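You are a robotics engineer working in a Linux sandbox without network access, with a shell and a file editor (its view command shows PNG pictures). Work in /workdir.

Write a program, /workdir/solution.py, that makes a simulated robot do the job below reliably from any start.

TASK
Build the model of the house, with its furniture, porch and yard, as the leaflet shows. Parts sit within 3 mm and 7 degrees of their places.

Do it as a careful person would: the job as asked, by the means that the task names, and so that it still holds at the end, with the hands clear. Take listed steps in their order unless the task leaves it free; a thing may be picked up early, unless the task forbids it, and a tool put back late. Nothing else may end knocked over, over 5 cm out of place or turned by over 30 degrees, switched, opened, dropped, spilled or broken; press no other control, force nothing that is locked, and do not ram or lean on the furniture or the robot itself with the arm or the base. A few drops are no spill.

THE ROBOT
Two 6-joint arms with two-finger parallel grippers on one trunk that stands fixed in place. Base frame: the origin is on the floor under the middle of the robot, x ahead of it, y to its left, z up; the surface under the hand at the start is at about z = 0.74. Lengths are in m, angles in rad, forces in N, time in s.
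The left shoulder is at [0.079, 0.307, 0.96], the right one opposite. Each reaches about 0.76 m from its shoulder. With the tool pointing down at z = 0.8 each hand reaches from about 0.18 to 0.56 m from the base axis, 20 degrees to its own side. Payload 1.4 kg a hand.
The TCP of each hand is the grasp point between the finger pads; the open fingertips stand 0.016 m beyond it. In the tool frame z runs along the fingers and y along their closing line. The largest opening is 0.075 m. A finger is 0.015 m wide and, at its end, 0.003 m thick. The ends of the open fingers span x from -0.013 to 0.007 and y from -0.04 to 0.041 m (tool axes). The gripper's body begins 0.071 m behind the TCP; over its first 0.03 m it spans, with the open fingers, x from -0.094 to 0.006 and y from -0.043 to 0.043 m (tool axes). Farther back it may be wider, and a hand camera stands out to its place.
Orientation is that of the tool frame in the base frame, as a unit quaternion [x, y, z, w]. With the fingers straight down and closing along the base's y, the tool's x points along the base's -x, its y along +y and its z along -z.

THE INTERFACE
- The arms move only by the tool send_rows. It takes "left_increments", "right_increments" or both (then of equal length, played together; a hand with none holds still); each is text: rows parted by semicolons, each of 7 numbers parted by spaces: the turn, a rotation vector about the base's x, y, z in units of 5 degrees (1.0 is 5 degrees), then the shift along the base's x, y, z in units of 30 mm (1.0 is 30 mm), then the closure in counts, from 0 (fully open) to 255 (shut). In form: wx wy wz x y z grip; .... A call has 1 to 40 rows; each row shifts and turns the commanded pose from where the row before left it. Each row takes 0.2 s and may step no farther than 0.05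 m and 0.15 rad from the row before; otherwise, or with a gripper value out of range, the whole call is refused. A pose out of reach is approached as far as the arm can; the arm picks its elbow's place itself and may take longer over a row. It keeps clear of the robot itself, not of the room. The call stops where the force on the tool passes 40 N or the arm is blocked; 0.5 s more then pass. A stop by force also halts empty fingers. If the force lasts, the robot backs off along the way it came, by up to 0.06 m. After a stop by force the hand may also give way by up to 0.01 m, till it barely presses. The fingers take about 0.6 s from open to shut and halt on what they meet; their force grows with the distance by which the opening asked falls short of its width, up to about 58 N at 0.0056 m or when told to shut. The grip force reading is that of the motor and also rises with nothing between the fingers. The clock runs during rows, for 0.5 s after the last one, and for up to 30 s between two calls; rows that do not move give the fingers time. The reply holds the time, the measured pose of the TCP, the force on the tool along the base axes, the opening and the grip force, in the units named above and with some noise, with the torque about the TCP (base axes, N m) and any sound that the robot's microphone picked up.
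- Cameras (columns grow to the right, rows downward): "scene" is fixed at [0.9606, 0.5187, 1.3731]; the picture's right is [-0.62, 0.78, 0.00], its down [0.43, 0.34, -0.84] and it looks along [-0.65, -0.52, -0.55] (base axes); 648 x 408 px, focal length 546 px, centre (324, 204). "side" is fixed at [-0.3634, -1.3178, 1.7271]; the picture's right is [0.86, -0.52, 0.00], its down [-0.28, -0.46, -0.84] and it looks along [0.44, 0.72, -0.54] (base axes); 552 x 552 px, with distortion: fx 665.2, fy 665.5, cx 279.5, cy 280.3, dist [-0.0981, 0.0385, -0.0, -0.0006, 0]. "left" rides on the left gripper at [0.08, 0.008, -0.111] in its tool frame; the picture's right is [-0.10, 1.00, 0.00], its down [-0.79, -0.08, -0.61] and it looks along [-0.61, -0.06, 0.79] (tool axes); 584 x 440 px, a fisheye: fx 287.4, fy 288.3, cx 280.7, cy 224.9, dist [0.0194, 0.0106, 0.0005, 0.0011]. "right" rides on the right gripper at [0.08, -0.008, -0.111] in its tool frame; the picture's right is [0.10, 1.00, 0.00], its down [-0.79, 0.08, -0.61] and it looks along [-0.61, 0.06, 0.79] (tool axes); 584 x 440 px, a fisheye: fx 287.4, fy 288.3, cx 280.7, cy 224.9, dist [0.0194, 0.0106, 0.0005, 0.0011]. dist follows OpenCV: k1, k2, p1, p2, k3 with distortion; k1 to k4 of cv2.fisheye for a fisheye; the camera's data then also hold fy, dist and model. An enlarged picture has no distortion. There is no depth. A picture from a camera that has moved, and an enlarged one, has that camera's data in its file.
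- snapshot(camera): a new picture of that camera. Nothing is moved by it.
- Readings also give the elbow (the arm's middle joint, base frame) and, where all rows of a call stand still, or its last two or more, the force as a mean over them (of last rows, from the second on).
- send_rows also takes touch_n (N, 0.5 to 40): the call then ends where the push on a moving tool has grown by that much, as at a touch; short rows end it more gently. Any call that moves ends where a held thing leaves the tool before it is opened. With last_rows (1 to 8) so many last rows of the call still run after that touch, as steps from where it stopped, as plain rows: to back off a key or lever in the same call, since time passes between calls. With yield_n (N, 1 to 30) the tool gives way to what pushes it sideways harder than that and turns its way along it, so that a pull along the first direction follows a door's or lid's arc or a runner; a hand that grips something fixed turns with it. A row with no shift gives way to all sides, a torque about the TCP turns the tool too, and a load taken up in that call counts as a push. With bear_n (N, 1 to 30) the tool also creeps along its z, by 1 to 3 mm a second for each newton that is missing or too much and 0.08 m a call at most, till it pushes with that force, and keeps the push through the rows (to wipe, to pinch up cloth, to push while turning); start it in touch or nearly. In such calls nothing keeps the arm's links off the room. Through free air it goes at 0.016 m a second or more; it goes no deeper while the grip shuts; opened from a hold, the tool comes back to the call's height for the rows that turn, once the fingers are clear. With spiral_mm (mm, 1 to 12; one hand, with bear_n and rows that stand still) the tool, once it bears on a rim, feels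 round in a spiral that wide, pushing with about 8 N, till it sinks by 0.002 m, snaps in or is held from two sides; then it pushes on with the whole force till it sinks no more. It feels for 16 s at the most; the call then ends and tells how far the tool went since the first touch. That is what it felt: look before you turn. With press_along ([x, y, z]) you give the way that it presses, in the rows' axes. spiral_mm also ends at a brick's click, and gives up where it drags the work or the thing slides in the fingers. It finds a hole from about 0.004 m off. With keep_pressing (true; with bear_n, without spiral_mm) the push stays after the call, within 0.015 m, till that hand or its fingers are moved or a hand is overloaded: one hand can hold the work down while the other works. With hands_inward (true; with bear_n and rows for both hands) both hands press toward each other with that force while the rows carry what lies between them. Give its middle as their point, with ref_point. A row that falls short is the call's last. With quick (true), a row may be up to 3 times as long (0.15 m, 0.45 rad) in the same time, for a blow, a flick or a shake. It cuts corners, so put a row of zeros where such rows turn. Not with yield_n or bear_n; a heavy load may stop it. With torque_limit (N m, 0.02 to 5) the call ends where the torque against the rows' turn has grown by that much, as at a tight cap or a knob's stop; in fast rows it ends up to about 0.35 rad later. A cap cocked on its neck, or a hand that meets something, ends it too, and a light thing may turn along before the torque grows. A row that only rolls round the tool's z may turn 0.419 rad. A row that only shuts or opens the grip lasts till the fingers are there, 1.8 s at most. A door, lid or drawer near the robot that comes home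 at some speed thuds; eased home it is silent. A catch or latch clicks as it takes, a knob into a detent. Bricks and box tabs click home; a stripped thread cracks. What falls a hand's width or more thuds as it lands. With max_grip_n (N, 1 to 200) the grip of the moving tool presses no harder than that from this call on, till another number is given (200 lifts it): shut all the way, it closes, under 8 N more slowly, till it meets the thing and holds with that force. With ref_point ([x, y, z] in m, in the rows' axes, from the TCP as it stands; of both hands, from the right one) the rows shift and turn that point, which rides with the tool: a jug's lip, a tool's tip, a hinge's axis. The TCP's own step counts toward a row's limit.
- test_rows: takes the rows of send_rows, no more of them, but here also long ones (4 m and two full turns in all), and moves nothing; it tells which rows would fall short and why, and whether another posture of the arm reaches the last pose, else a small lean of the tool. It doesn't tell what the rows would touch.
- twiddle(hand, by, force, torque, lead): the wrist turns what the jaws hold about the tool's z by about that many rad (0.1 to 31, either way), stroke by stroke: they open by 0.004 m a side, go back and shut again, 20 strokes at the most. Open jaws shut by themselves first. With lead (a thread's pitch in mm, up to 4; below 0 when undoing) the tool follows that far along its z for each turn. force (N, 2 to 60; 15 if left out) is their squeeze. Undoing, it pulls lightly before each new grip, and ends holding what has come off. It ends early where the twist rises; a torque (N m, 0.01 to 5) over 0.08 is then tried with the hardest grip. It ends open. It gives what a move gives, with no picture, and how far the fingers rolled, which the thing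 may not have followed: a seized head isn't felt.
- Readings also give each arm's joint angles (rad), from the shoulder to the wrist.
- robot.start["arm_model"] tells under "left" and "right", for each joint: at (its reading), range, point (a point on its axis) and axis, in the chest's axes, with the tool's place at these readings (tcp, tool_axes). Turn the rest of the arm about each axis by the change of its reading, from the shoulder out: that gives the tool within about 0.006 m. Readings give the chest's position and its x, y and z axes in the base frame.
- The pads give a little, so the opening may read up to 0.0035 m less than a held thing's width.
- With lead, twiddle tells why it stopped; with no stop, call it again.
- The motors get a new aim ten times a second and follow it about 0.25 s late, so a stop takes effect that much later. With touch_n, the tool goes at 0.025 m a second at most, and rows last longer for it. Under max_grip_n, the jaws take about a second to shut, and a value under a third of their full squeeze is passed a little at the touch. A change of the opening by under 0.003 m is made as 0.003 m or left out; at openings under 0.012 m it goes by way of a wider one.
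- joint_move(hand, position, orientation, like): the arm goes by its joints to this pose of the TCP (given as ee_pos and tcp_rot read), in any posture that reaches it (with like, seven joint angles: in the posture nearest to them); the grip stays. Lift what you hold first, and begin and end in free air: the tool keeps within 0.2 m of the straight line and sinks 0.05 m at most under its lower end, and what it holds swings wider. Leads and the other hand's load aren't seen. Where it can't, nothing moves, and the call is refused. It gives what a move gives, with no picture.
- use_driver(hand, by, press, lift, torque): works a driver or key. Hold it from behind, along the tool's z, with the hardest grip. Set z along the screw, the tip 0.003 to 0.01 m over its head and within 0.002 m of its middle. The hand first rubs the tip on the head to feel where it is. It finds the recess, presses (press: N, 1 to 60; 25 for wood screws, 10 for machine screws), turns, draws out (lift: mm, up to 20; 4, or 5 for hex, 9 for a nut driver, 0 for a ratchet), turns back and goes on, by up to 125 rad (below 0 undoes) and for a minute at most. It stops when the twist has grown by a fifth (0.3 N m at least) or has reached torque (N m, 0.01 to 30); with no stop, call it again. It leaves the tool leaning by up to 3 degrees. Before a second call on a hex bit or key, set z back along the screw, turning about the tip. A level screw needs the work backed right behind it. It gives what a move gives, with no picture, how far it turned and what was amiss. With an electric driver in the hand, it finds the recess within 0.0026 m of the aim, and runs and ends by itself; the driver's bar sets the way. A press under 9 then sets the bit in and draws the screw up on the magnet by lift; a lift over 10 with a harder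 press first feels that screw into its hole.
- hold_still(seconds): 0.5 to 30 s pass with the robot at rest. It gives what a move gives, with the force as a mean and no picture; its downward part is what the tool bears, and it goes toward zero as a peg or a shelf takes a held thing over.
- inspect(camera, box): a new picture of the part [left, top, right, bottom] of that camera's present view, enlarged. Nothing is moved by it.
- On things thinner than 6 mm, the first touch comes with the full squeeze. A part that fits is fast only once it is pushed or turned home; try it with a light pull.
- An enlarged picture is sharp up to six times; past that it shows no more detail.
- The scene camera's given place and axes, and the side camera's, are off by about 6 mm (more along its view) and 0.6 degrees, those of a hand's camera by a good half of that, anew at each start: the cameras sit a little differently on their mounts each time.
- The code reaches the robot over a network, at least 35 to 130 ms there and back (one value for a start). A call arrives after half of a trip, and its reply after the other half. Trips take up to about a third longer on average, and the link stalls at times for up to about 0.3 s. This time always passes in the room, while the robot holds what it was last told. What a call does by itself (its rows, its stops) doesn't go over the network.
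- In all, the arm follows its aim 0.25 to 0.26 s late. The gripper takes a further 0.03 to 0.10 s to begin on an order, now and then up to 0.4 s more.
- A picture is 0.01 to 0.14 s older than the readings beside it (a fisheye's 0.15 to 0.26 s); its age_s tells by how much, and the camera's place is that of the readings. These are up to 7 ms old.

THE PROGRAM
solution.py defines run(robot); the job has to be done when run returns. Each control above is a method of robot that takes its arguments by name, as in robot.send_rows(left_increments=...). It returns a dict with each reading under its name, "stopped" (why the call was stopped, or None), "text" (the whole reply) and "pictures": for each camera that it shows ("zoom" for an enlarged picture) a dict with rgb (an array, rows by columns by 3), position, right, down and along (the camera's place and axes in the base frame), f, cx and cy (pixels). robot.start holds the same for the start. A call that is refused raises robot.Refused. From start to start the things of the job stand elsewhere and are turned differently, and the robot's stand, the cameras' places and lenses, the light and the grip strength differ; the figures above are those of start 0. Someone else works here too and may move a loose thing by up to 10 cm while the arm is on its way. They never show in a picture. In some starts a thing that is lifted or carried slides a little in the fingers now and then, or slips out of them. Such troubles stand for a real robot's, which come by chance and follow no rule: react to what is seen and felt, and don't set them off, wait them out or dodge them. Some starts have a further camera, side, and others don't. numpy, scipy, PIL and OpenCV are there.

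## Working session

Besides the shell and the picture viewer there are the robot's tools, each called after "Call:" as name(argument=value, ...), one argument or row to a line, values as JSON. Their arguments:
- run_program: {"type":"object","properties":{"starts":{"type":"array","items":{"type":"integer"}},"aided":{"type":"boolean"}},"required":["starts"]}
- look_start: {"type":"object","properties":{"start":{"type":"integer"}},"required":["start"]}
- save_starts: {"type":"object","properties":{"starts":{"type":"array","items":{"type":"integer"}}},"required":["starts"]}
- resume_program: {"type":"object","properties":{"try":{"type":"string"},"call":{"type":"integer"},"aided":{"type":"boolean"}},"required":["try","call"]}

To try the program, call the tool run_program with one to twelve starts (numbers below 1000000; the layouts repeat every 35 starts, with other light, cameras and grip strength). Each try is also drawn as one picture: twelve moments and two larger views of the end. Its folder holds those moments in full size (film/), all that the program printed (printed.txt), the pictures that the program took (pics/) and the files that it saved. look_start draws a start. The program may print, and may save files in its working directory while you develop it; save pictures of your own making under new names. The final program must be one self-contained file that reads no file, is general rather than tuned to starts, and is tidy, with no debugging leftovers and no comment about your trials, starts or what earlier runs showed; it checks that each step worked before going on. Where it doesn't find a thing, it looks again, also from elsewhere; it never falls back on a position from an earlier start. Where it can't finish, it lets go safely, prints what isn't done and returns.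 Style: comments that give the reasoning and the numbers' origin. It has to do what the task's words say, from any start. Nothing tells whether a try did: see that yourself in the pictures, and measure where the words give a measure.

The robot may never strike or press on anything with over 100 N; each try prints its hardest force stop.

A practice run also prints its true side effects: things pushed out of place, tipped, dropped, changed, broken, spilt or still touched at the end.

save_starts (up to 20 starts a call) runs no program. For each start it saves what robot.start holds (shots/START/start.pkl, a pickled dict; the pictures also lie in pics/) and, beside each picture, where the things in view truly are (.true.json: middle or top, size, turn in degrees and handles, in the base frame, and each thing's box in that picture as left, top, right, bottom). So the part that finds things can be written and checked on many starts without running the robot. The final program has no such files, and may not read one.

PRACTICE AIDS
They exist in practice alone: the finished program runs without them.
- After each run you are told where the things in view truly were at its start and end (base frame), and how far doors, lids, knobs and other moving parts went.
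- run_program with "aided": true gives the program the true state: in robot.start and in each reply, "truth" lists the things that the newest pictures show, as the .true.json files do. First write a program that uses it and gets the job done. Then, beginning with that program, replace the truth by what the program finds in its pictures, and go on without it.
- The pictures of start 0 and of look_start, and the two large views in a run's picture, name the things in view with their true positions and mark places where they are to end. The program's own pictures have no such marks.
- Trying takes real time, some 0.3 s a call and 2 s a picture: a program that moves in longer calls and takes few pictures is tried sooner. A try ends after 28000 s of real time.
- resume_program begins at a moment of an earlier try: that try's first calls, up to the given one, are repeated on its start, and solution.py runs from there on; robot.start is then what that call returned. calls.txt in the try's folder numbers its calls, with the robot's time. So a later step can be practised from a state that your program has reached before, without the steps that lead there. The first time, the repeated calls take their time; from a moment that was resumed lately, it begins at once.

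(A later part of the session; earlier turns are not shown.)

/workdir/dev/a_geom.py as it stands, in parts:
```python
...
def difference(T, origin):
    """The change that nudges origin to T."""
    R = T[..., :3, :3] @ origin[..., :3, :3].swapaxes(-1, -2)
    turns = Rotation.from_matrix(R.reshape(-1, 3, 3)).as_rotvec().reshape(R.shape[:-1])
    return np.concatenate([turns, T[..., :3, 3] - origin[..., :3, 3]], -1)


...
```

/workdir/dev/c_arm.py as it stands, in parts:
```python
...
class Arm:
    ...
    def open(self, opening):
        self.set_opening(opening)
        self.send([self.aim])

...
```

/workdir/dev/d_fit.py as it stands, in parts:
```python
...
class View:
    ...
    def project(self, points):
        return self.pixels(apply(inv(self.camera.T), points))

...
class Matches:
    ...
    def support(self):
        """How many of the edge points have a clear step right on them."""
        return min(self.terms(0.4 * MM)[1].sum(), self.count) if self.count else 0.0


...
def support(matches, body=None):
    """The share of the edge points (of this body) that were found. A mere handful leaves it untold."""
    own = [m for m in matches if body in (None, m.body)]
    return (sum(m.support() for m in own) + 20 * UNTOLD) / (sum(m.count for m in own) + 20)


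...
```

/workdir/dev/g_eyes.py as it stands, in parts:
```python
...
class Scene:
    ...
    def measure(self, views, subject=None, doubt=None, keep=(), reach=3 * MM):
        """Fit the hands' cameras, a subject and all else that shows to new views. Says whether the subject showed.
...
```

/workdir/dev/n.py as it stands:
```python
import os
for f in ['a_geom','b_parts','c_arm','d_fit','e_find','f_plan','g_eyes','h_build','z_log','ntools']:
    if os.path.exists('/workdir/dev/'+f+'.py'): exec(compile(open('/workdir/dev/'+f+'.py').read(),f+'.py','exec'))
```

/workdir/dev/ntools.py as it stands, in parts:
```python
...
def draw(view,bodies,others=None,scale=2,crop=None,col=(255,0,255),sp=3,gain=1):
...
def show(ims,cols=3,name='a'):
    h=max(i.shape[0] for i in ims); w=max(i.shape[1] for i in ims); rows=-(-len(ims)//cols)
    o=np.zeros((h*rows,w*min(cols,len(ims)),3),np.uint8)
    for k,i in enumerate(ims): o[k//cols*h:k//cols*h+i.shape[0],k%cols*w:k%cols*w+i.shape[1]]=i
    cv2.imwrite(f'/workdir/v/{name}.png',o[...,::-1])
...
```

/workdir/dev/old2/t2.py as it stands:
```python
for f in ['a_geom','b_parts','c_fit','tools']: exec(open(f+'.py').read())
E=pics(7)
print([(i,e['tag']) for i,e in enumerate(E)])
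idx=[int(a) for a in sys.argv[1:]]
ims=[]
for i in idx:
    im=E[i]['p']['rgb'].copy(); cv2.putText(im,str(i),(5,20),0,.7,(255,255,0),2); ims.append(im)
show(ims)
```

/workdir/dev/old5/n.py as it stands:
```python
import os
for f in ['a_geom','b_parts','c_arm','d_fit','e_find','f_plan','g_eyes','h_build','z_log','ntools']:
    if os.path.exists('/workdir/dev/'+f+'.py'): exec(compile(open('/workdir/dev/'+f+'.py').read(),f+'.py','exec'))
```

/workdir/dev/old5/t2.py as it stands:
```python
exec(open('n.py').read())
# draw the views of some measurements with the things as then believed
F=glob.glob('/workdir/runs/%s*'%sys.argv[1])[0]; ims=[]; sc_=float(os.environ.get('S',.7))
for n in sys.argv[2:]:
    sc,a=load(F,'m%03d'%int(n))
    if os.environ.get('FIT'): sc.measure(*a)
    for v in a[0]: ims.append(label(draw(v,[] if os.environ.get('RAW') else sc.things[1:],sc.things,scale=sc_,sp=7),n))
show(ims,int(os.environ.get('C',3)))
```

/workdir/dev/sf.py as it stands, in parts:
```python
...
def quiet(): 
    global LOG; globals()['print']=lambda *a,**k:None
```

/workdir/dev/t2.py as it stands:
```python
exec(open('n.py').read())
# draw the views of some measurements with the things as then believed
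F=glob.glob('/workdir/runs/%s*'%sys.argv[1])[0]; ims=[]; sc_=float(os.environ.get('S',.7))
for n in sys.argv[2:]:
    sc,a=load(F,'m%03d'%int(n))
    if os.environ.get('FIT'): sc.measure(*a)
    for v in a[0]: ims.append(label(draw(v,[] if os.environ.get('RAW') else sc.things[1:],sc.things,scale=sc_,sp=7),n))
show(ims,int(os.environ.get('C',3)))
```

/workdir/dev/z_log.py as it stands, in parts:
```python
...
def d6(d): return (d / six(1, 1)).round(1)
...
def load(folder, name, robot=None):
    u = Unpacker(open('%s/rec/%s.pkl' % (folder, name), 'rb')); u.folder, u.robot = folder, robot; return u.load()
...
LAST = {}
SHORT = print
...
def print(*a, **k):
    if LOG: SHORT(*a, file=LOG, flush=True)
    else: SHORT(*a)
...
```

View /workdir/v/a.png

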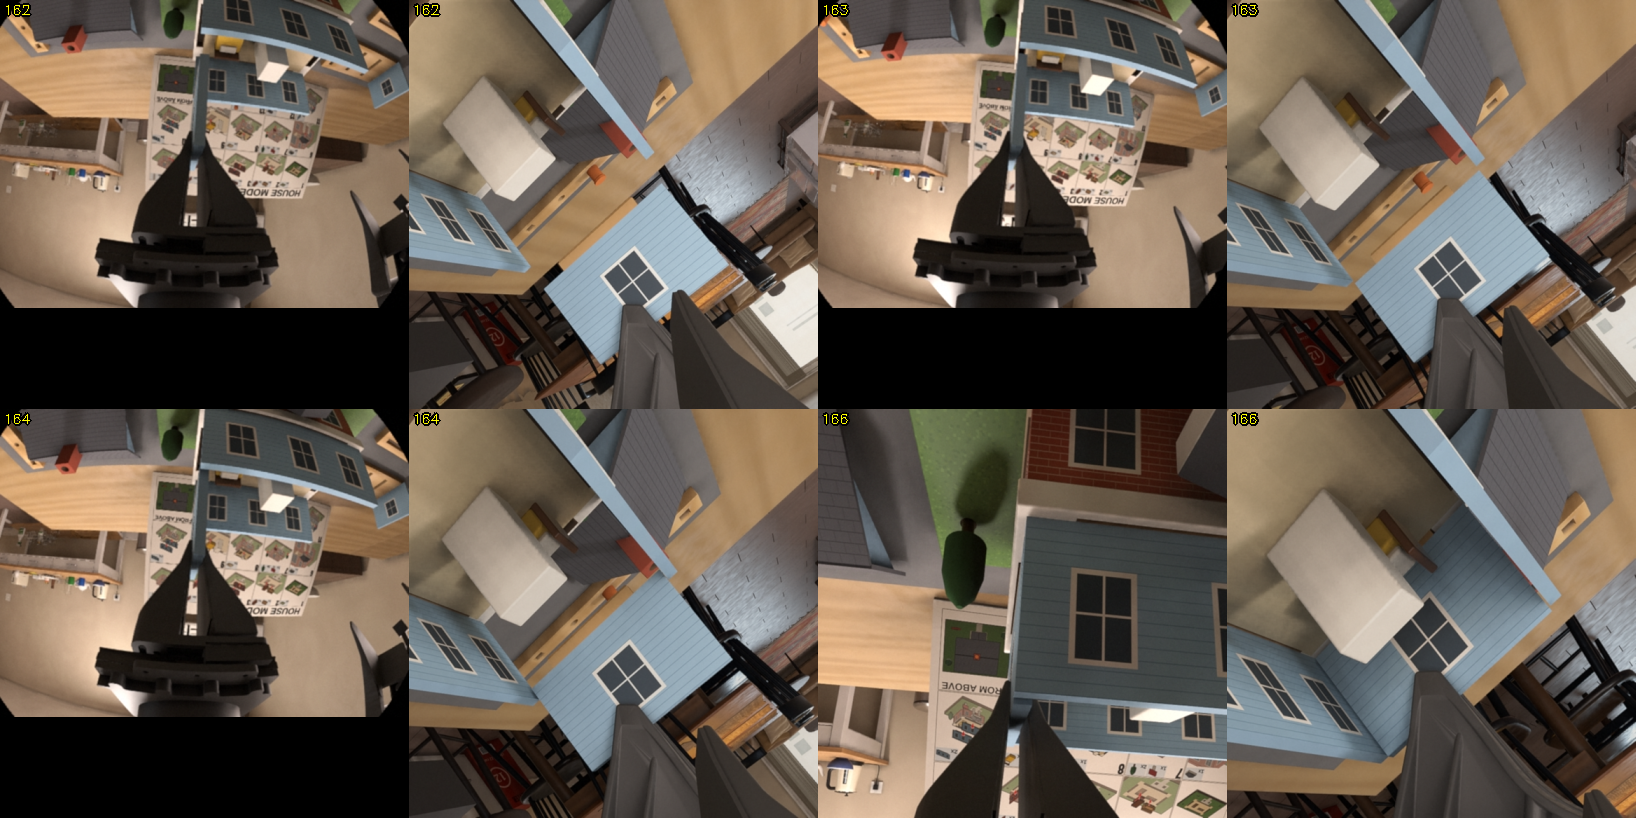

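```bash
cd /workdir/dev; cat > w7.py <<'E'
exec(open('sf.py').read()); quiet()
F=glob.glob('/workdir/runs/'+sys.argv[1]+'*')[0]; ims=[]
for n in map(int,sys.argv[2:]):
    sc,a=load(F,'m%03d'%n); part=a[1]; v=a[0][0]; L=part.local
    p=v.project(part.corners); c=(p.min(0)+p.max(0))/2; h=(p.max(0)-p.min(0)).max()/2+10; s=520/(2*h); crop=[c[0]-h/2.2,c[1]-h,c[0]+h/2.2,c[1]+h]
    ims.append(draw(v,[part],sc.things,scale=s,crop=crop,gain=1.5,sp=5))
    sc.measure(*a); SHORT(n,d6(difference(part.local,L)),[(round(m.support()),m.count) for m in LAST['m'] if m.body is part],LAST['best'][-1])
    ims.append(draw(v,[part],sc.things,scale=s,crop=crop,gain=1.5,sp=5))
show(ims,6)
E
OMP_NUM_THREADS=1 python3 w7.py 024_start9 162 163 167
```

```text
162 [-1.89 -0.14 -0.57  0.22  2.02 -0.36] [(85, np.int64(116)), (289, np.int64(410))] 0.686858793613613
163 [ 0.23  0.35  0.36  0.66 -0.33 -0.07] [(77, np.int64(102)), (261, np.int64(387))] 0.6797743046187009
167 [ 0.35  2.19 -0.29 -2.77  0.8  -0.29] [(76, np.int64(92)), (166, np.int64(253))] 0.7190510766865119
```

View /workdir/v/a.png

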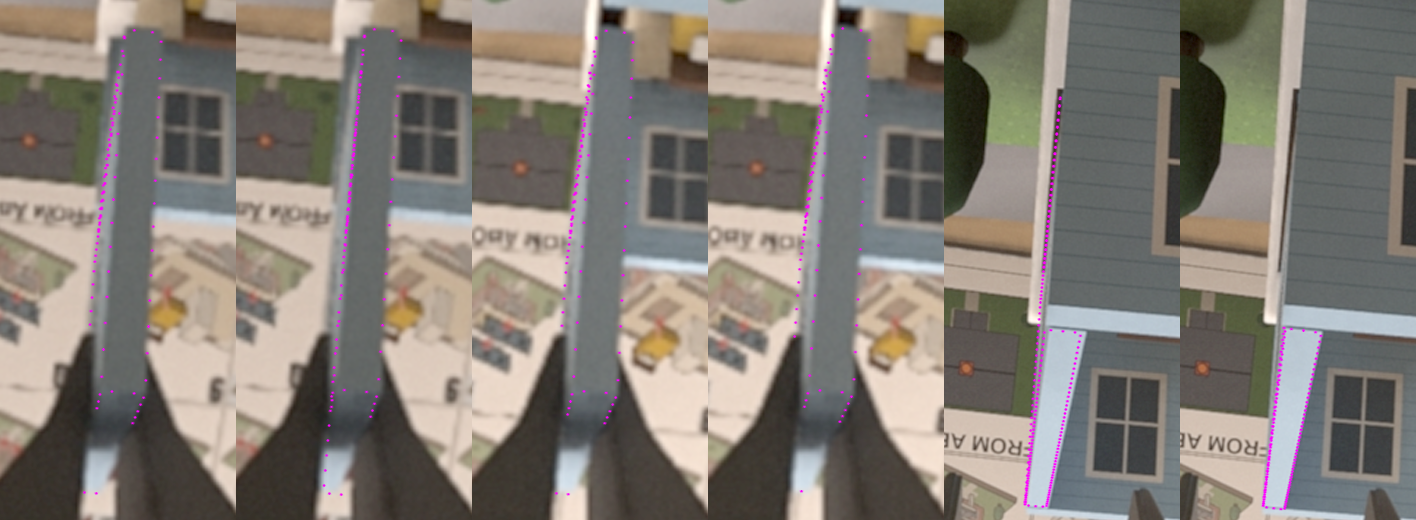

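```bash
cd /workdir/dev; cat > w8.py <<'E'
import re,glob,numpy as np,collections
np.set_printoptions(precision=2,suppress=True,linewidth=170)
for f in sorted(glob.glob('/workdir/runs/024*/log.txt')):
    L=open(f).read().split('\n'); put=None; D=collections.defaultdict(list)
    for i,l in enumerate(L):
        if l.startswith(' PUT'): put=l.split()[2:4]; ms=[]
        elif put and l.startswith('  m'):
            m=re.findall(put[1]+r'\[([^\]]*)\]',l); m and ms.append(np.array(m[-1].split(),float))
        elif put and l.startswith(('  result','TROUBLE')):
            for d in ms[:-1]: D[put[0],'wall' if re.search('door|long|short',put[1]) else 'small' if put[1] not in('roof','upper_flo') else 'big'].append(d)
            put=None
    for k in sorted(D): a=np.array(D[k])[:,[0,2,4]]; m=np.median(a,0); print(f[14:24],k,len(a),'med',m,'mad',1.48*np.median(abs(a-m),0),'max',abs(a-m).max(0))
E
python3 w8.py; cat bm2.py
```

```text
024_start0 ('left', 'small') 25 med [0.  0.  0.2] mad [0.3  0.3  0.15] max [1.9 0.8 0.2]
024_start0 ('left', 'wall') 67 med [0. 0. 0.] mad [0.3  0.15 0.3 ] max [1.7 0.7 1.7]
024_start0 ('right', 'big') 15 med [-0.2  0.   0. ] mad [0.44 0.3  0.3 ] max [0.6 0.5 1.3]
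024_start0 ('right', 'small') 35 med [-0.1  0.  -0.1] mad [0.74 0.59 0.3 ] max [1.2 1.8 0.6]
024_start0 ('right', 'wall') 4 med [-0.15 -0.2  -0.15] mad [0.22 0.   0.22] max [0.15 0.1  0.25]
024_start5 ('left', 'small') 15 med [-0.3  0.   0.2] mad [0.   0.15 0.15] max [1.  0.5 0.1]
024_start5 ('left', 'wall') 17 med [-0.1  0.1  0. ] mad [0.15 0.15 0.15] max [1.7 0.4 1.8]
024_start5 ('right', 'big') 6 med [ 0.2 -0.3 -0.6] mad [0.15 0.   0.  ] max [0.2 0.1 0. ]
024_start5 ('right', 'small') 34 med [ 0.   -0.85 -0.35] mad [0.44 0.81 0.22] max [1.3  1.55 0.85]
024_start5 ('right', 'wall') 27 med [-0.1 -0.3 -0.2] mad [0.3  0.15 0.3 ] max [2.  0.5 2.2]
024_start6 ('left', 'small') 13 med [0.2 0.1 0. ] mad [0.15 0.15 0.15] max [1.  0.6 0.3]
024_start6 ('left', 'wall') 30 med [0.  0.1 0.1] mad [0.15 0.15 0.15] max [1.5 0.5 1.6]
024_start6 ('right', 'big') 6 med [-0.35 -0.2  -0.05] mad [0.07 0.   0.07] max [0.05 0.1  0.05]
024_start6 ('right', 'small') 27 med [-0.2 -0.8  0. ] mad [0.3  0.74 0.3 ] max [1.2 2.  0.8]
024_start6 ('right', 'wall') 3 med [-0.4 -0.3  0.1] mad [0. 0. 0.] max [0.3 0.1 0.4]
024_start9 ('left', 'small') 10 med [ 0.05 -0.15  0.05] mad [0.67 0.22 0.3 ] max [0.75 0.55 0.35]
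024_start9 ('left', 'wall') 13 med [-0.3  0.2  0.2] mad [0.15 0.15 0.15] max [0.4 0.3 0.4]
024_start9 ('right', 'big') 6 med [-0.3   0.    0.15] mad [0.07 0.   0.15] max [0.4  0.5  0.15]
024_start9 ('right', 'small') 44 med [ 0.05 -0.2  -0.05] mad [0.22 0.3  0.22] max [1.95 1.7  0.45]
024_start9 ('right', 'wall') 23 med [0. 0. 0.] mad [0.15 0.15 0.3 ] max [1.9 1.2 2. ]
exec(open('n.py').read())
import io,contextlib
pick=pickle.load(open('bm_cases.pkl','rb')); R={}; part_=int(sys.argv[1])
for F,n,name,s0 in pick[part_::2]:
    sc,a=load(F,'m%03d'%n)
    if len(a)<3 or a[2] is None: continue
    part=a[2]; views=a[0]; held=part is sc.held
    def doubt(size): return in_hand(part,size) if held else spread((.8,.8,2),(2,2,.5),part.T[:3,3]-part.middle)*size**2
    with contextlib.redirect_stdout(io.StringIO()): sc.measure(views,4*MM,part,doubt(1),9)
    true=LAST['s'].get(part,0); L0=part.local; own=[(v,part) for v in views]
    def dist(): return length(apply(part.local,part.shape.corners)-apply(L0,part.shape.corners)).max()
    RANDOM=np.random.default_rng(n); home=0; false=0; quick=0
    for s in scattered(L0,doubt(.4),5)[1:]:
        part.local=s; fit(own,sc.things,{part:(s,doubt(.5))},2*MM); quick+=dist()<1.2*MM
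    for s in scattered(L0,doubt(1.5),4)[1:]:
        part.local=s; sup=best_fit(own,sc.things,part,(s,doubt(1.8)),14*MM)
        if dist()<1.5*MM or sup>true-.02: home+=1
        else: false=max(false,sup); SHORT(F[-10:],n,name,len(views),held,'%.2f %.2f'%(true,sup),d6(difference(part.local,L0)).round(1),d6(difference(s,L0)).round(1))
    # absent: 25 mm aside
    part.local=L0; T=part.T; part.attach(part.parent,shifted(T,unit(np.r_[RANDOM.normal(size=2),0])*.03)); s=part.local
    absent=best_fit(own,sc.things,part,(s,doubt(1)),12*MM)
    R.setdefault(name,[]).append((true,absent,quick/4,home/3))
for k,v in R.items():
    v=np.array(v); SHORT('%-10s true %.2f (min %.2f) absent %.2f (max %.2f) quick %.2f home %.2f'%(k,v[:,0].mean(),v[:,0].min(),v[:,1].mean(),v[:,1].max(),v[:,2].mean(),v[:,3].mean()))
v=np.vstack(list(R.values())); SHORT('ALL',np.nanmean(v,0))
```

```bash
cd /workdir/dev; ./lg 024_start0 441 468 | grep -v 'travel\|STEP' | cut -c1-150; echo; ./lg 024_start9 130 170 | grep -v 'travel\|STEP' | cut -c1-120
```

```text
   glide c441 19 [0 0 0 -0.9 -0.1 -1.2] lead [-9 -10 -9 11 -3 -11] F [0 0 -1]
 PUT c441 left porch_roo seat (286.1 -43.6 820.8 yaw -93.4 lean 0.1) lean 0
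  m94 c447 p[147, 148] ok 1.7s lawn_base 0.55/799 porch_roo 0.59/292 | cam[0 -0.1 -0.3 -1.4 0.1 0.1] cam[0.4 0.3 -0.1 1.6 0 -0.7] porch_roo[0 -0.5 -0.
     rel [0.6 -0.3 0.2 1.1 3.6 31.1]
   fix c448 4 [0 0.1 0 0 -0.1 -0.3] lead [-3 -9 12 4 -4 -7] F [2 -2 0]
   way_in [-0.2 -0.1 0 ]
   glide c449 19 [0 0.1 0.1 1 -0.8 0.3] lead [-2 -11 20 -7 2 -7] F [0 0 0]
  m95 c451 p[149, 150] ok 1.6s lawn_base 0.56/663 porch_roo 0.61/289 | cam[0 0.1 -0.2 -0.4 0.9 0.5] cam[0.3 -0.1 0 -0.3 -1.3 0.3] porch_roo[-0.4 -0.5 
     rel [0.3 0.4 0.4 0.5 0.8 11.5]
   fix c452 1 [0.2 -0.1 0.1 -0.4 -0.3 -1.3] lead [-6 -22 15 -3 -6 -7] F [0 1 0]
   glide c453 8 [-0.4 -0.2 0.1 -0.3 -1.5 2.3] lead [-8 -4 14 -2 -5 -11] F [0 0 1]
  m96 c455 p[151, 152] ok 0.7s lawn_base 0.55/622 porch_roo 0.63/468 | cam[0.1 0.1 -0.2 -0.7 0.5 -0.2] cam[0.1 0 0 0.4 -0.3 0.2] porch_roo[-0.1 0.5 -0
     rel [-0.3 -0.5 -0.6 1.1 -1.1 3.9]
   fix c456 7 [0.1 0.4 -0.1 -0.2 1.4 -4.6] lead [-4 -19 3 8 4 -1] F [0 0 0]
   fix c457 5 [0.1 0.1 0 1.1 0.8 -0.5] lead [-3 -20 8 3 2 1] F [-1 0 -1]
   fix c458 1 [-0.1 0 0 0.4 0.1 0 ] lead [-2 -19 12 -1 3 2] F [0 2 0]
  m97 c460 p[153, 154] ok 1.3s lawn_base 0.52/719 column 0.35/147 porch_roo 0.55/242 | cam[0.1 -0.1 0 -0.4 -0.1 -0.9] cam[0 0 -0.1 0.3 -0.1 0 ] porch_
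     rel [2.7 0 -0.6 -0.6 6.3 11.8]
   fix c461 6 [0 -1.1 0 2.2 -0.7 1.2] lead [-5 -7 9 6 -10 -3] F [-1 1 0]
   fix c462 2 [-0.3 -0.1 0 0.6 -1.4 1.3] lead [-4 -7 13 5 -5 -7] F [1 -2 0]
   fix c463 2 [0.4 0.5 0 -1.9 2.2 -2.1] lead [-4 -10 10 3 1 -7] F [0 0 1]
   fix c464 4 [-0.1 -0.2 -0.1 0.9 0.1 0.1] lead [-3 -16 5 3 -2 -5] F [1 -2 0]
  m98 c466 p[155, 156] ok 1.2s lawn_base 0.53/611 column 0.32/126 porch_roo 0.52/425 | cam[0.1 -0.1 -0.2 -1.1 0 -0.1] cam[0.1 0 0 0.4 -0.2 0.1] porch_
     rel [0.4 0.2 -0.3 -0.3 -0.1 10.8]
   glide c467 9 [-0.3 -0.1 -0.2 -0.4 -1.9 5.5] lead [-7 0 23 -14 -7 2] F [0 -2 4]
   glide c468 4 [-0.1 0.1 0.2 -0.2 -0.2 -3.7] lead [-7 -13 7 7 2 -2] F [0 0 1]

  m43 c132 p[54, 55] ok 0.7s lawn_base 0.77/777 sofa 0.62/645 | cam[-0.1 0.2 0 0.9 0.1 -1.4] cam[0.1 0 0.1 -1.2 -0.1 -1.
     rel [1.1 0.5 0.4 -0.2 -0.5 25.1]
   glide c133 14 [0.1 -0.1 0.1 1 0.9 1.7] lead [0 3 0 0 1 6] F [-1 0 0]
   fix c134 2 [-0.1 0 -0.2 -0.6 0 -0.8] lead [-1 3 -1 0 2 2] F [-1 0 1]
  m44 c136 p[56, 57] ok 1.0s lawn_base 0.77/690 sofa 0.61/657 | cam[0 0 0 0.1 0 0.1] cam[0 0 0.1 -0.1 0 -0.7] sofa[-0.3 
     rel [-0.5 0 -0.2 -0.2 -0.9 10.1]
   fix c137 2 [-0.1 0.4 0.1 -1.2 -0.5 -1.3] lead [-2 -8 0 -3 5 1] F [4 1 -1]
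   fix c138 2 [-0.2 0.3 -0.2 -0.8 -0.8 -1.4] lead [1 -11 2 -6 5 4] F [1 0 -1]
   fix c139 2 [0 -0.1 -0.2 0.3 -0.1 -0.9] lead [1 -10 -3 1 5 -2] F [2 1 0]
   glide c140 9 [0.2 -0.4 0.1 1.5 0.2 3.7] lead [2 7 -4 2 4 1] F [0 0 0]
   glide c141 6 [-0.1 0.2 -0.2 0 -0.2 -0.8] lead [1 -9 -4 7 5 4] F [-3 -1 -1]
  m45 c143 p[58, 59] ok 1.0s lawn_base 0.77/713 sofa 0.60/658 | cam[0 0 0 0.1 0 0 ] cam[0.1 -0.1 0 0.4 0.1 -0.8] sofa[-0
     rel [-0.1 -0.1 -0.2 -0.1 0.7 10.1]
   fix c144 2 [-0.1 0.2 0 0.3 -0.7 -2 ] lead [5 -13 4 -2 2 1] F [6 3 0]
   fix c145 2 [-0.2 0.3 0 -0.3 -0.6 -2 ] lead [2 -19 8 -5 -1 4] F [1 0 0]
   fix c146 2 [0 0.1 -0.1 -0.6 -0.1 0.5] lead [2 -13 5 -4 -1 4] F [-4 -3 -1]
   glide c147 10 [0.1 -0.2 0 0 -0.2 2.8] lead [2 4 -1 -3 -1 -2] F [-3 -2 1]
   glide c148 7 [0 -0.1 0.1 1 0.5 0.2] lead [2 -8 1 3 -2 0] F [4 1 -2]
  m46 c150 p[60, 61] ok 0.7s lawn_base 0.77/702 sofa 0.61/656 | cam[0 0 0 0 0 0] cam[0.1 -0.1 0.1 0.2 0.3 0 ] sofa[0 -0.
     rel [0.4 0 0.1 -1.2 1.4 11.8]
   fix c151 2 [0.1 0 0.2 -0.4 0.6 -0.9] lead [2 -8 3 6 0 2] F [6 4 -1]
   glide c152 9 [0.1 -0.3 -0.2 0.1 0.9 3.5] lead [-1 9 0 -3 3 2] F [0 0 1]
   glide c153 6 [-0.1 0.3 0.2 -1.1 0.4 -1.8] lead [-5 -7 -4 4 3 -1] F [-7 -3 -1]
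  m47 c155 p[62, 63] ok 0.9s lawn_base 0.77/689 sofa 0.61/659 | cam[0 0 0 -0.1 0 -0.1] cam[0.1 -0.1 -0.2 0.7 -0.1 -1.1] 
     rel [-0.4 0 0.1 -0.1 -0.4 9.2]
   fix c156 2 [-0.1 0.2 -0.3 -0.1 -0.4 -2.8] lead [-1 -11 3 -2 5 -1] F [2 1 -1]
   fix c157 3 [-0.2 0 0 0 -1 -0.8] lead [1 -10 2 -2 2 -3] F [5 2 -1]
   fix c158 1 [0.1 -0.1 0 -0.2 -0.3 -0.1] lead [2 -6 -7 6 -1 1] F [4 3 -2]
   glide c159 9 [0.1 -0.1 0 0.3 -0.3 3.1] lead [2 9 -5 2 4 3] F [1 1 1]
   glide c160 6 [-0.1 0.2 -0.1 0.5 0.2 -0.4] lead [1 -9 0 2 4 1] F [-3 -2 -1]
  m48 c162 p[64, 65] ok 1.0s lawn_base 0.77/698 sofa 0.61/657 | cam[0 0 0 0 0 0.1] cam[0 0 0.1 0.1 -0.1 -0.6] sofa[-0.2 
     rel [-0.2 0.1 0 -0.3 0.8 10.1]
   fix c163 2 [0 0 0 -0.1 -0.7 -3.3] lead [2 -7 -5 8 4 2] F [1 0 0]
   fix c164 3 [0.1 -0.1 0 -0.1 -0.6 -1.5] lead [3 -5 -18 21 5 3] F [1 1 -1]
   fix c165 2 [0 0.1 0 0.4 -0.3 2.9] lead [4 1 -6 7 5 4] F [-2 -1 0]
   fix c166 3 [0 0.1 0 0.4 -0.3 1.8] lead [5 4 3 -4 6 5] F [0 0 -1]
   fix c167 2 [0 0.1 0 0.4 -0.3 0.9] lead [6 1 8 -8 7 6] F [-1 0 0]
   glide c168 10 [0.1 -0.1 0 0.2 0.9 2.7] lead [5 4 13 -14 8 6] F [-1 -1 2]
  m49 c170 p[66, 67] ok 0.5s lawn_base 0.76/675 sofa 0.65/552 | cam[0 0 0 0 0 0.1] cam[0 0 0 -0.2 -0.2 0.1] sofa[-0.3 -0
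     rel [0.9 0.2 0.2 -0.7 0.2 4.5]
```

```bash
cd /workdir/dev; S=.7 C=4 FIT=1 python3 t2.py 024_start0 96 97 99 101 | cut -c1-250; ./lg 024_start0 468 520 'rel|glide|PUT'| cut -c1-120
```

```text
  m1 c0 p[-1, -1] ok 0.7s lawn_base 0.55/622 porch_roo 0.63/468 | cam[ 0.06  0.08 -0.22 -0.71  0.5  -0.19] cam[ 0.07 -0.02  0.01  0.43 -0.33  0.23] porch_roo[-0.11  0.48 -0.09  0.43  0.09 -0.39]
  m2 c0 p[-1, -1] ok 0.9s lawn_base 0.52/719 column 0.35/147 porch_roo 0.55/242 | cam[ 0.13 -0.14 -0.   -0.43 -0.14 -0.88] cam[ 0.04  0.04 -0.1   0.29 -0.12  0.03] porch_roo[-0.08 -2.56  0.44 -5.89  0.04 -1.51]
  m3 c0 p[-1, -1] ok 0.9s lawn_base 0.52/599 column 0.32/117 porch_roo 0.57/452 | cam[ 0.02 -0.08 -0.08 -0.81 -0.09  0.18] cam[ 0.07  0.06 -0.08  0.32 -0.21 -0.13] porch_roo[ 0.05 -1.42 -0.17 -0.7   0.11 -0.36]
  m4 c0 p[-1, -1] ok 1.1s lawn_base 0.53/606 porch_roo 0.57/461 | cam[ 0.09 -0.12 -0.18 -0.51  0.41 -0.15] cam[ 0.06  0.06 -0.    0.24 -0.21 -0.05] porch_roo[-0.04 -0.56 -0.21 -0.05  0.19 -0.04]
   glide c468 4 [-0.1 0.1 0.2 -0.2 -0.2 -3.7] lead [-7 -13 7 7 2 -2] F [0 0 1]
     rel [1.5 -0.4 0.9 0.2 -0.2 8 ]
   glide c473 9 [-0.3 -0.2 0.1 1.5 -1 6 ] lead [-7 0 27 -17 -3 -6] F [2 -1 4]
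   glide c474 4 [0 0 0.1 0.2 0.8 -3.1] lead [-4 -11 10 3 -2 -5] F [0 0 0]
     rel [0.6 0 0 -1.1 -0.3 8.2]
   glide c479 8 [-0.2 -0.1 0.1 0.5 -0.7 5.5] lead [-8 -4 33 -22 -5 -10] F [3 -4 6]
   glide c480 4 [-0.3 0.2 0 0.1 -0.1 -2.7] lead [-6 -16 19 -2 2 -8] F [2 -1 0]
     rel [0.5 -0.1 -0.1 -0.6 -0.2 8.3]
   glide c487 10 [-0.4 -0.4 -0.1 1.2 -1.1 5.8] lead [-6 -1 22 -15 -5 -10] F [2 -2 4]
   glide c488 4 [-0.3 -0.2 -0.1 0.6 -0.3 -3 ] lead [-5 -8 6 10 -5 -3] F [1 0 0]
     rel [0.5 -0.4 -0.1 0.4 0.2 8.4]
   glide c494 9 [-0.2 -0.2 0.1 0.8 -0.6 6.3] lead [-5 5 18 -12 5 -4] F [-2 2 2]
   glide c495 3 [-0.1 -0.2 0 0.7 0.2 -2.5] lead [-4 -2 3 9 3 -9] F [0 2 0]
   glide c496 14 [0.7 0.6 0 -1.1 1.2 -5.5] lead [-5 -19 3 9 3 -10] F [0 0 0]
 PUT c505 left porch_roo seat (286.3 -43.9 820.8 yaw -93.4 lean 0.1) lean 5
     rel [-5.4 -0.9 0.1 -1.3 -0.9 33.9]
   glide c512 19 [-0.4 -0.7 -0.1 2.1 -0.4 2.6] lead [-2 -16 18 -4 3 -1] F [0 0 0]
     rel [0.9 -0.1 -0.3 0.5 0 10.3]
   glide c516 9 [0.1 0.1 0 -1.8 -0.2 0.5] lead [-8 -7 17 -5 -5 -3] F [-1 0 0]
     rel [0 0.1 -0.2 0.2 -2 2.1]
```

View /workdir/v/a.png

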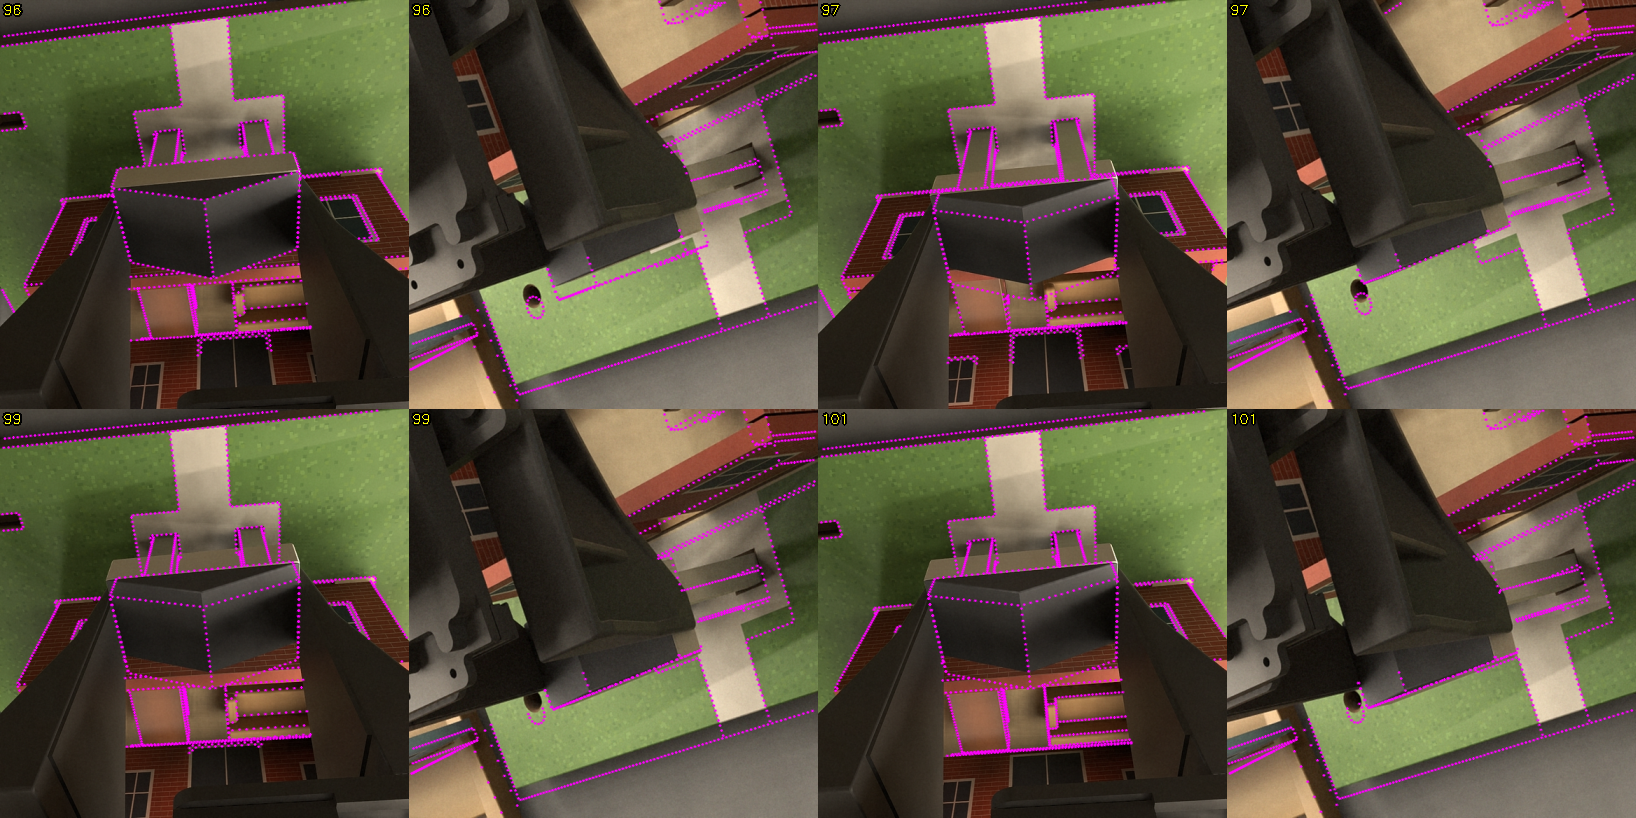

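```bash
cd /workdir/dev; ./lg 024_start0 990 1001 | grep -v 'travel\|STEP' | cut -c1-120; python3 - <<'E'
import pickle,numpy as np
np.set_printoptions(precision=2,suppress=True,linewidth=170)
M,S=pickle.load(open('/workdir/runs/024_start0/rec/moves.pkl','rb'))
for c in (1000,1001,1118):
    n,k,r=M[c-1]; print(c,n,{a:str(b)[-150:] for a,b in k.items()}); print(r['text'][:330]); print(r['right_joint angles'])
E
```

```text
   fix c990 3 [-0.1 0 0 0.8 0.4 -2.3] lead [1 98 94 91 -1 -13] F [2 1 22]
   fix c991 2 [0.2 -0.2 0 1.8 1.5 -0.4] lead [1 93 96 92 -3 -12] F [0 -1 20]
   fix c992 2 [0.1 -0.2 0.1 0.7 0.9 -0.9] lead [0 96 94 102 -3 -11] F [0 -2 19]
  m193 c994 p[316, 317] ok 0.4s chimney_p 0.62/185 | cam[0 0.1 0 -0.1 0.1 0 ] cam[0.3 -0.5 0.3 0.2 0.3 1.3] chimney_p[0.
     rel [-1.5 -0.4 0.2 0.8 -0.7 13.3]
   fix c995 3 [-0.3 -0.6 0.1 -0.2 -0.4 0.7] lead [-4 108 88 101 -11 -6] F [0 2 21]
   glide c996 10 [0.3 -0.7 0.2 -1.6 -0.3 7.7] lead [-6 116 97 88 -14 -5] F [0 0 25]
   glide c997 3 [-0.4 0.8 -0.1 -1 -0.6 -3.8] lead [-6 117 94 88 -12 -7] F [-1 -1 22]
  m194 c999 p[318, 319] ok 0.4s chimney_p 0.66/151 | cam[0 0 0 -0.1 0 0.2] cam[-0.1 0.2 -0.1 0 0.3 -1.1] chimney_p[-0.6 
     rel [-1 -2.7 0.2 1.3 -0.5 4.5]
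   fix c1000 6 [0.9 0.6 0.1 -2.1 -1.1 -6.9] lead [-1 124 58 106 7 -4] F [0 -1 21]
TROUBLE c1001 step 19 the right arm stopped: a pose was out of reach
1000 send_rows {'right_increments': '6 0.02284 0.00945 0.00900 0.00326 0.03237 255;-0.02858 0.01132 0.00470 0.00443 0.00160 0.01604 255;0.00000 0.00000 0.00000 0.00000 0.00000 0.00000 255'}
t: 2075.1
left_ee_pos: [0.3438, 0.098, 1.0863]
left_tcp_rot: [0.569, 0.716, -0.26, 0.31]
left_ft_force: [-0.6, -0.6, -0.5]
left_wrist_torque: [-0.01, 0.0, -0.04]
left_opening: 0.0302
left_grip_force: 0.0
left_joint angles: [0.391, -0.051, 0.0, 1.581, 1.059, 0.911, -0.757]
left_elbow: [0.066, 0.2969, 1.2238]
right_ee_pos: [0.3775
[0.658, 0.613, 0.0, 0.953, 1.44, 1.525, -0.038]
1001 send_rows {'right_increments': '-0.02389 0.01271 0.02121 0.01074 0.04116 255;-0.01788 -0.01178 0.00627 0.01048 0.00532 0.02032 255;0.00000 0.00000 0.00000 0.00000 0.00000 0.00000 255'}
t: 2075.9
left_ee_pos: [0.3438, 0.098, 1.0863]
left_tcp_rot: [0.569, 0.716, -0.26, 0.31]
left_ft_force: [-0.5, 0.2, -1.2]
left_wrist_torque: [0.03, -0.02, -0.03]
left_opening: 0.0302
left_grip_force: 0.0
left_joint angles: [0.391, -0.051, 0.0, 1.581, 1.059, 0.911, -0.757]
left_elbow: [0.066, 0.2969, 1.2238]
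right_ee_pos: [0.3774
[0.658, 0.613, 0.0, 0.953, 1.44, 1.525, -0.038]
1118 send_rows {'right_increments': '.11878 -0.80925 -0.18151 0.15325 0.13707 121;0.16220 0.06112 -0.40428 -0.08652 0.07753 0.06920 121;0.00000 0.00000 0.00000 0.00000 0.00000 0.00000 121'}
t: 2340.2
left_ee_pos: [0.2231, 0.1233, 0.9548]
left_tcp_rot: [-0.386, 0.867, -0.296, 0.108]
left_ft_force: [0.0, -0.4, -0.3]
left_wrist_torque: [0.02, 0.0, 0.01]
left_opening: 0.0382
left_grip_force: 0.1
left_joint angles: [0.532, -0.705, 0.0, 2.574, 0.649, 1.408, 1.422]
left_elbow: [-0.0701, 0.3771, 1.1611]
right_ee_pos: [0.28
[-0.511, 0.274, 0.0, 1.485, 1.525, 1.553, -0.552]
```

```bash
cd /workdir/dev; ./lg 024_start0 934 966 'glide|fix|rel' | cut -c1-100; python3 - <<'E'
import pickle,numpy as np
np.set_printoptions(precision=2,suppress=True,linewidth=170)
for s in (0,5,6,9):
    M,S=pickle.load(open('/workdir/runs/024_start%d/rec/moves.pkl'%s,'rb'))
    L=np.array([(a[-1]-q)*1e3 for n,a,q,t,l,c in S if s or c<930]); C=np.array([c for n,a,q,t,l,c in S if s or c<930]); F=np.array([np.abs(M[c-1][2][n+'_ft_force']).max() for n,a,q,t,l,c in S if s or c<930])
    print(s,np.percentile(abs(L),99,axis=0).round(),abs(L).max(0).round(),C[abs(L).max(1)>40][:30],'F',np.percentile(F,[50,90,99,100]))
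E
```

```text
   glide c934 18 [0.1 0.2 0.1 -0.9 0.8 0.7] lead [-10 -6 -8 13 -4 -16] F [1 -1 -2]
     rel [-0.6 -2 -0.2 -2.4 3.3 26.5]
   fix c941 6 [0.4 -0.4 0.2 -1.1 -0.2 0.6] lead [-5 -7 13 -5 -1 -10] F [-3 -2 -1]
   glide c942 13 [0.3 -0.1 0 0.2 0.5 2.7] lead [-3 -5 25 -16 2 -4] F [0 0 2]
   fix c943 3 [0.4 -0.2 0 0.2 0.5 2.4] lead [-2 -2 26 -15 5 -4] F [1 2 3]
     rel [-0.4 0.2 0.2 -0.4 0.3 13.1]
   fix c946 3 [-0.1 -0.3 0.1 -0.1 -0.2 2.6] lead [-5 0 31 -19 -4 -4] F [0 1 4]
   fix c947 3 [0 -0.4 0 0.3 -0.1 2.4] lead [-6 3 34 -20 -8 -3] F [2 2 7]
   fix c948 2 [0.2 -0.6 -0.2 0.3 0.2 2.3] lead [-7 11 28 -13 -12 -6] F [-1 -2 4]
   fix c949 2 [0.3 -0.4 -0.2 0.8 0.2 2.3] lead [-6 14 22 -3 -11 -12] F [0 0 5]
   fix c950 2 [0.1 -0.3 0.1 0.9 0.4 2.3] lead [-6 13 30 -7 -12 -9] F [1 0 6]
   glide c951 12 [1 -1.2 0.1 0.5 0.5 10.5] lead [-7 24 42 -15 -12 -2] F [1 0 9]
   glide c952 1 [0.6 -0.5 -0.1 1.2 1.4 1.4] lead [-5 42 29 6 -9 -5] F [-3 -2 7]
     rel [-0.8 -1.1 -0.2 0.1 0 13.1]
   fix c955 3 [0.4 -0.2 -0.2 0.6 0.3 2.4] lead [-4 39 42 -2 -2 -12] F [0 -1 9]
   fix c956 2 [0.3 -0.2 -0.1 0.7 0.1 2.1] lead [-2 41 50 -4 -1 -11] F [1 0 11]
   fix c957 2 [0.4 -0.2 -0.1 0.5 0.2 1.7] lead [-2 46 46 2 1 -12] F [-1 -1 11]
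   fix c958 2 [0.3 -0.2 0 1.1 0.4 1.8] lead [0 45 47 2 3 -10] F [-1 -2 10]
   fix c959 2 [0.3 -0.2 0 0.5 0.2 1.7] lead [-1 49 52 6 3 -7] F [-1 -1 12]
   glide c960 11 [0.9 -1.3 0 1 0.5 10.7] lead [-1 58 61 -4 1 -3] F [-1 -1 15]
   glide c961 1 [0.2 -0.4 0 1.9 1.4 1.3] lead [-3 65 65 4 -8 -4] F [-2 -2 14]
     rel [-0.4 0.1 0.2 0.9 -1 13.2]
   fix c964 3 [0 -0.5 0.1 0.8 0.9 2 ] lead [-6 58 72 0 -13 -4] F [0 0 15]
   fix c965 2 [0.1 -0.5 0 1 0.9 1.6] lead [-4 64 73 7 -13 -5] F [-1 -1 16]
   fix c966 2 [0.2 -0.4 0 1.1 0.6 1.5] lead [-4 70 75 14 -15 -5] F [0 -1 17]
0 [19. 28. 31. 22. 13. 20.] [23. 35. 37. 31. 23. 31.] [] F [1.3  2.7  6.19 8.6 ]
5 [ 10.  26.  37. 120.  31.  15.] [ 14.  34.  52. 147.  37.  19.] [ 647  652  935  936  956  957  958  961  975  978  979  982  983  984  987  988  989  992  993  994  997  998  999 1000 1001 1002 1005 1006 1007 1008] F [ 1.4   3.8   8.22 19.3 ]
6 [16. 22. 37. 28. 14. 13.] [26. 27. 43. 35. 22. 17.] [645 812 873] F [1.2 3.  7.1 9.4]
9 [10. 19. 21. 22. 16. 14.] [24. 24. 30. 30. 20. 21.] [] F [1.3 3.  6.7 9.1]
```

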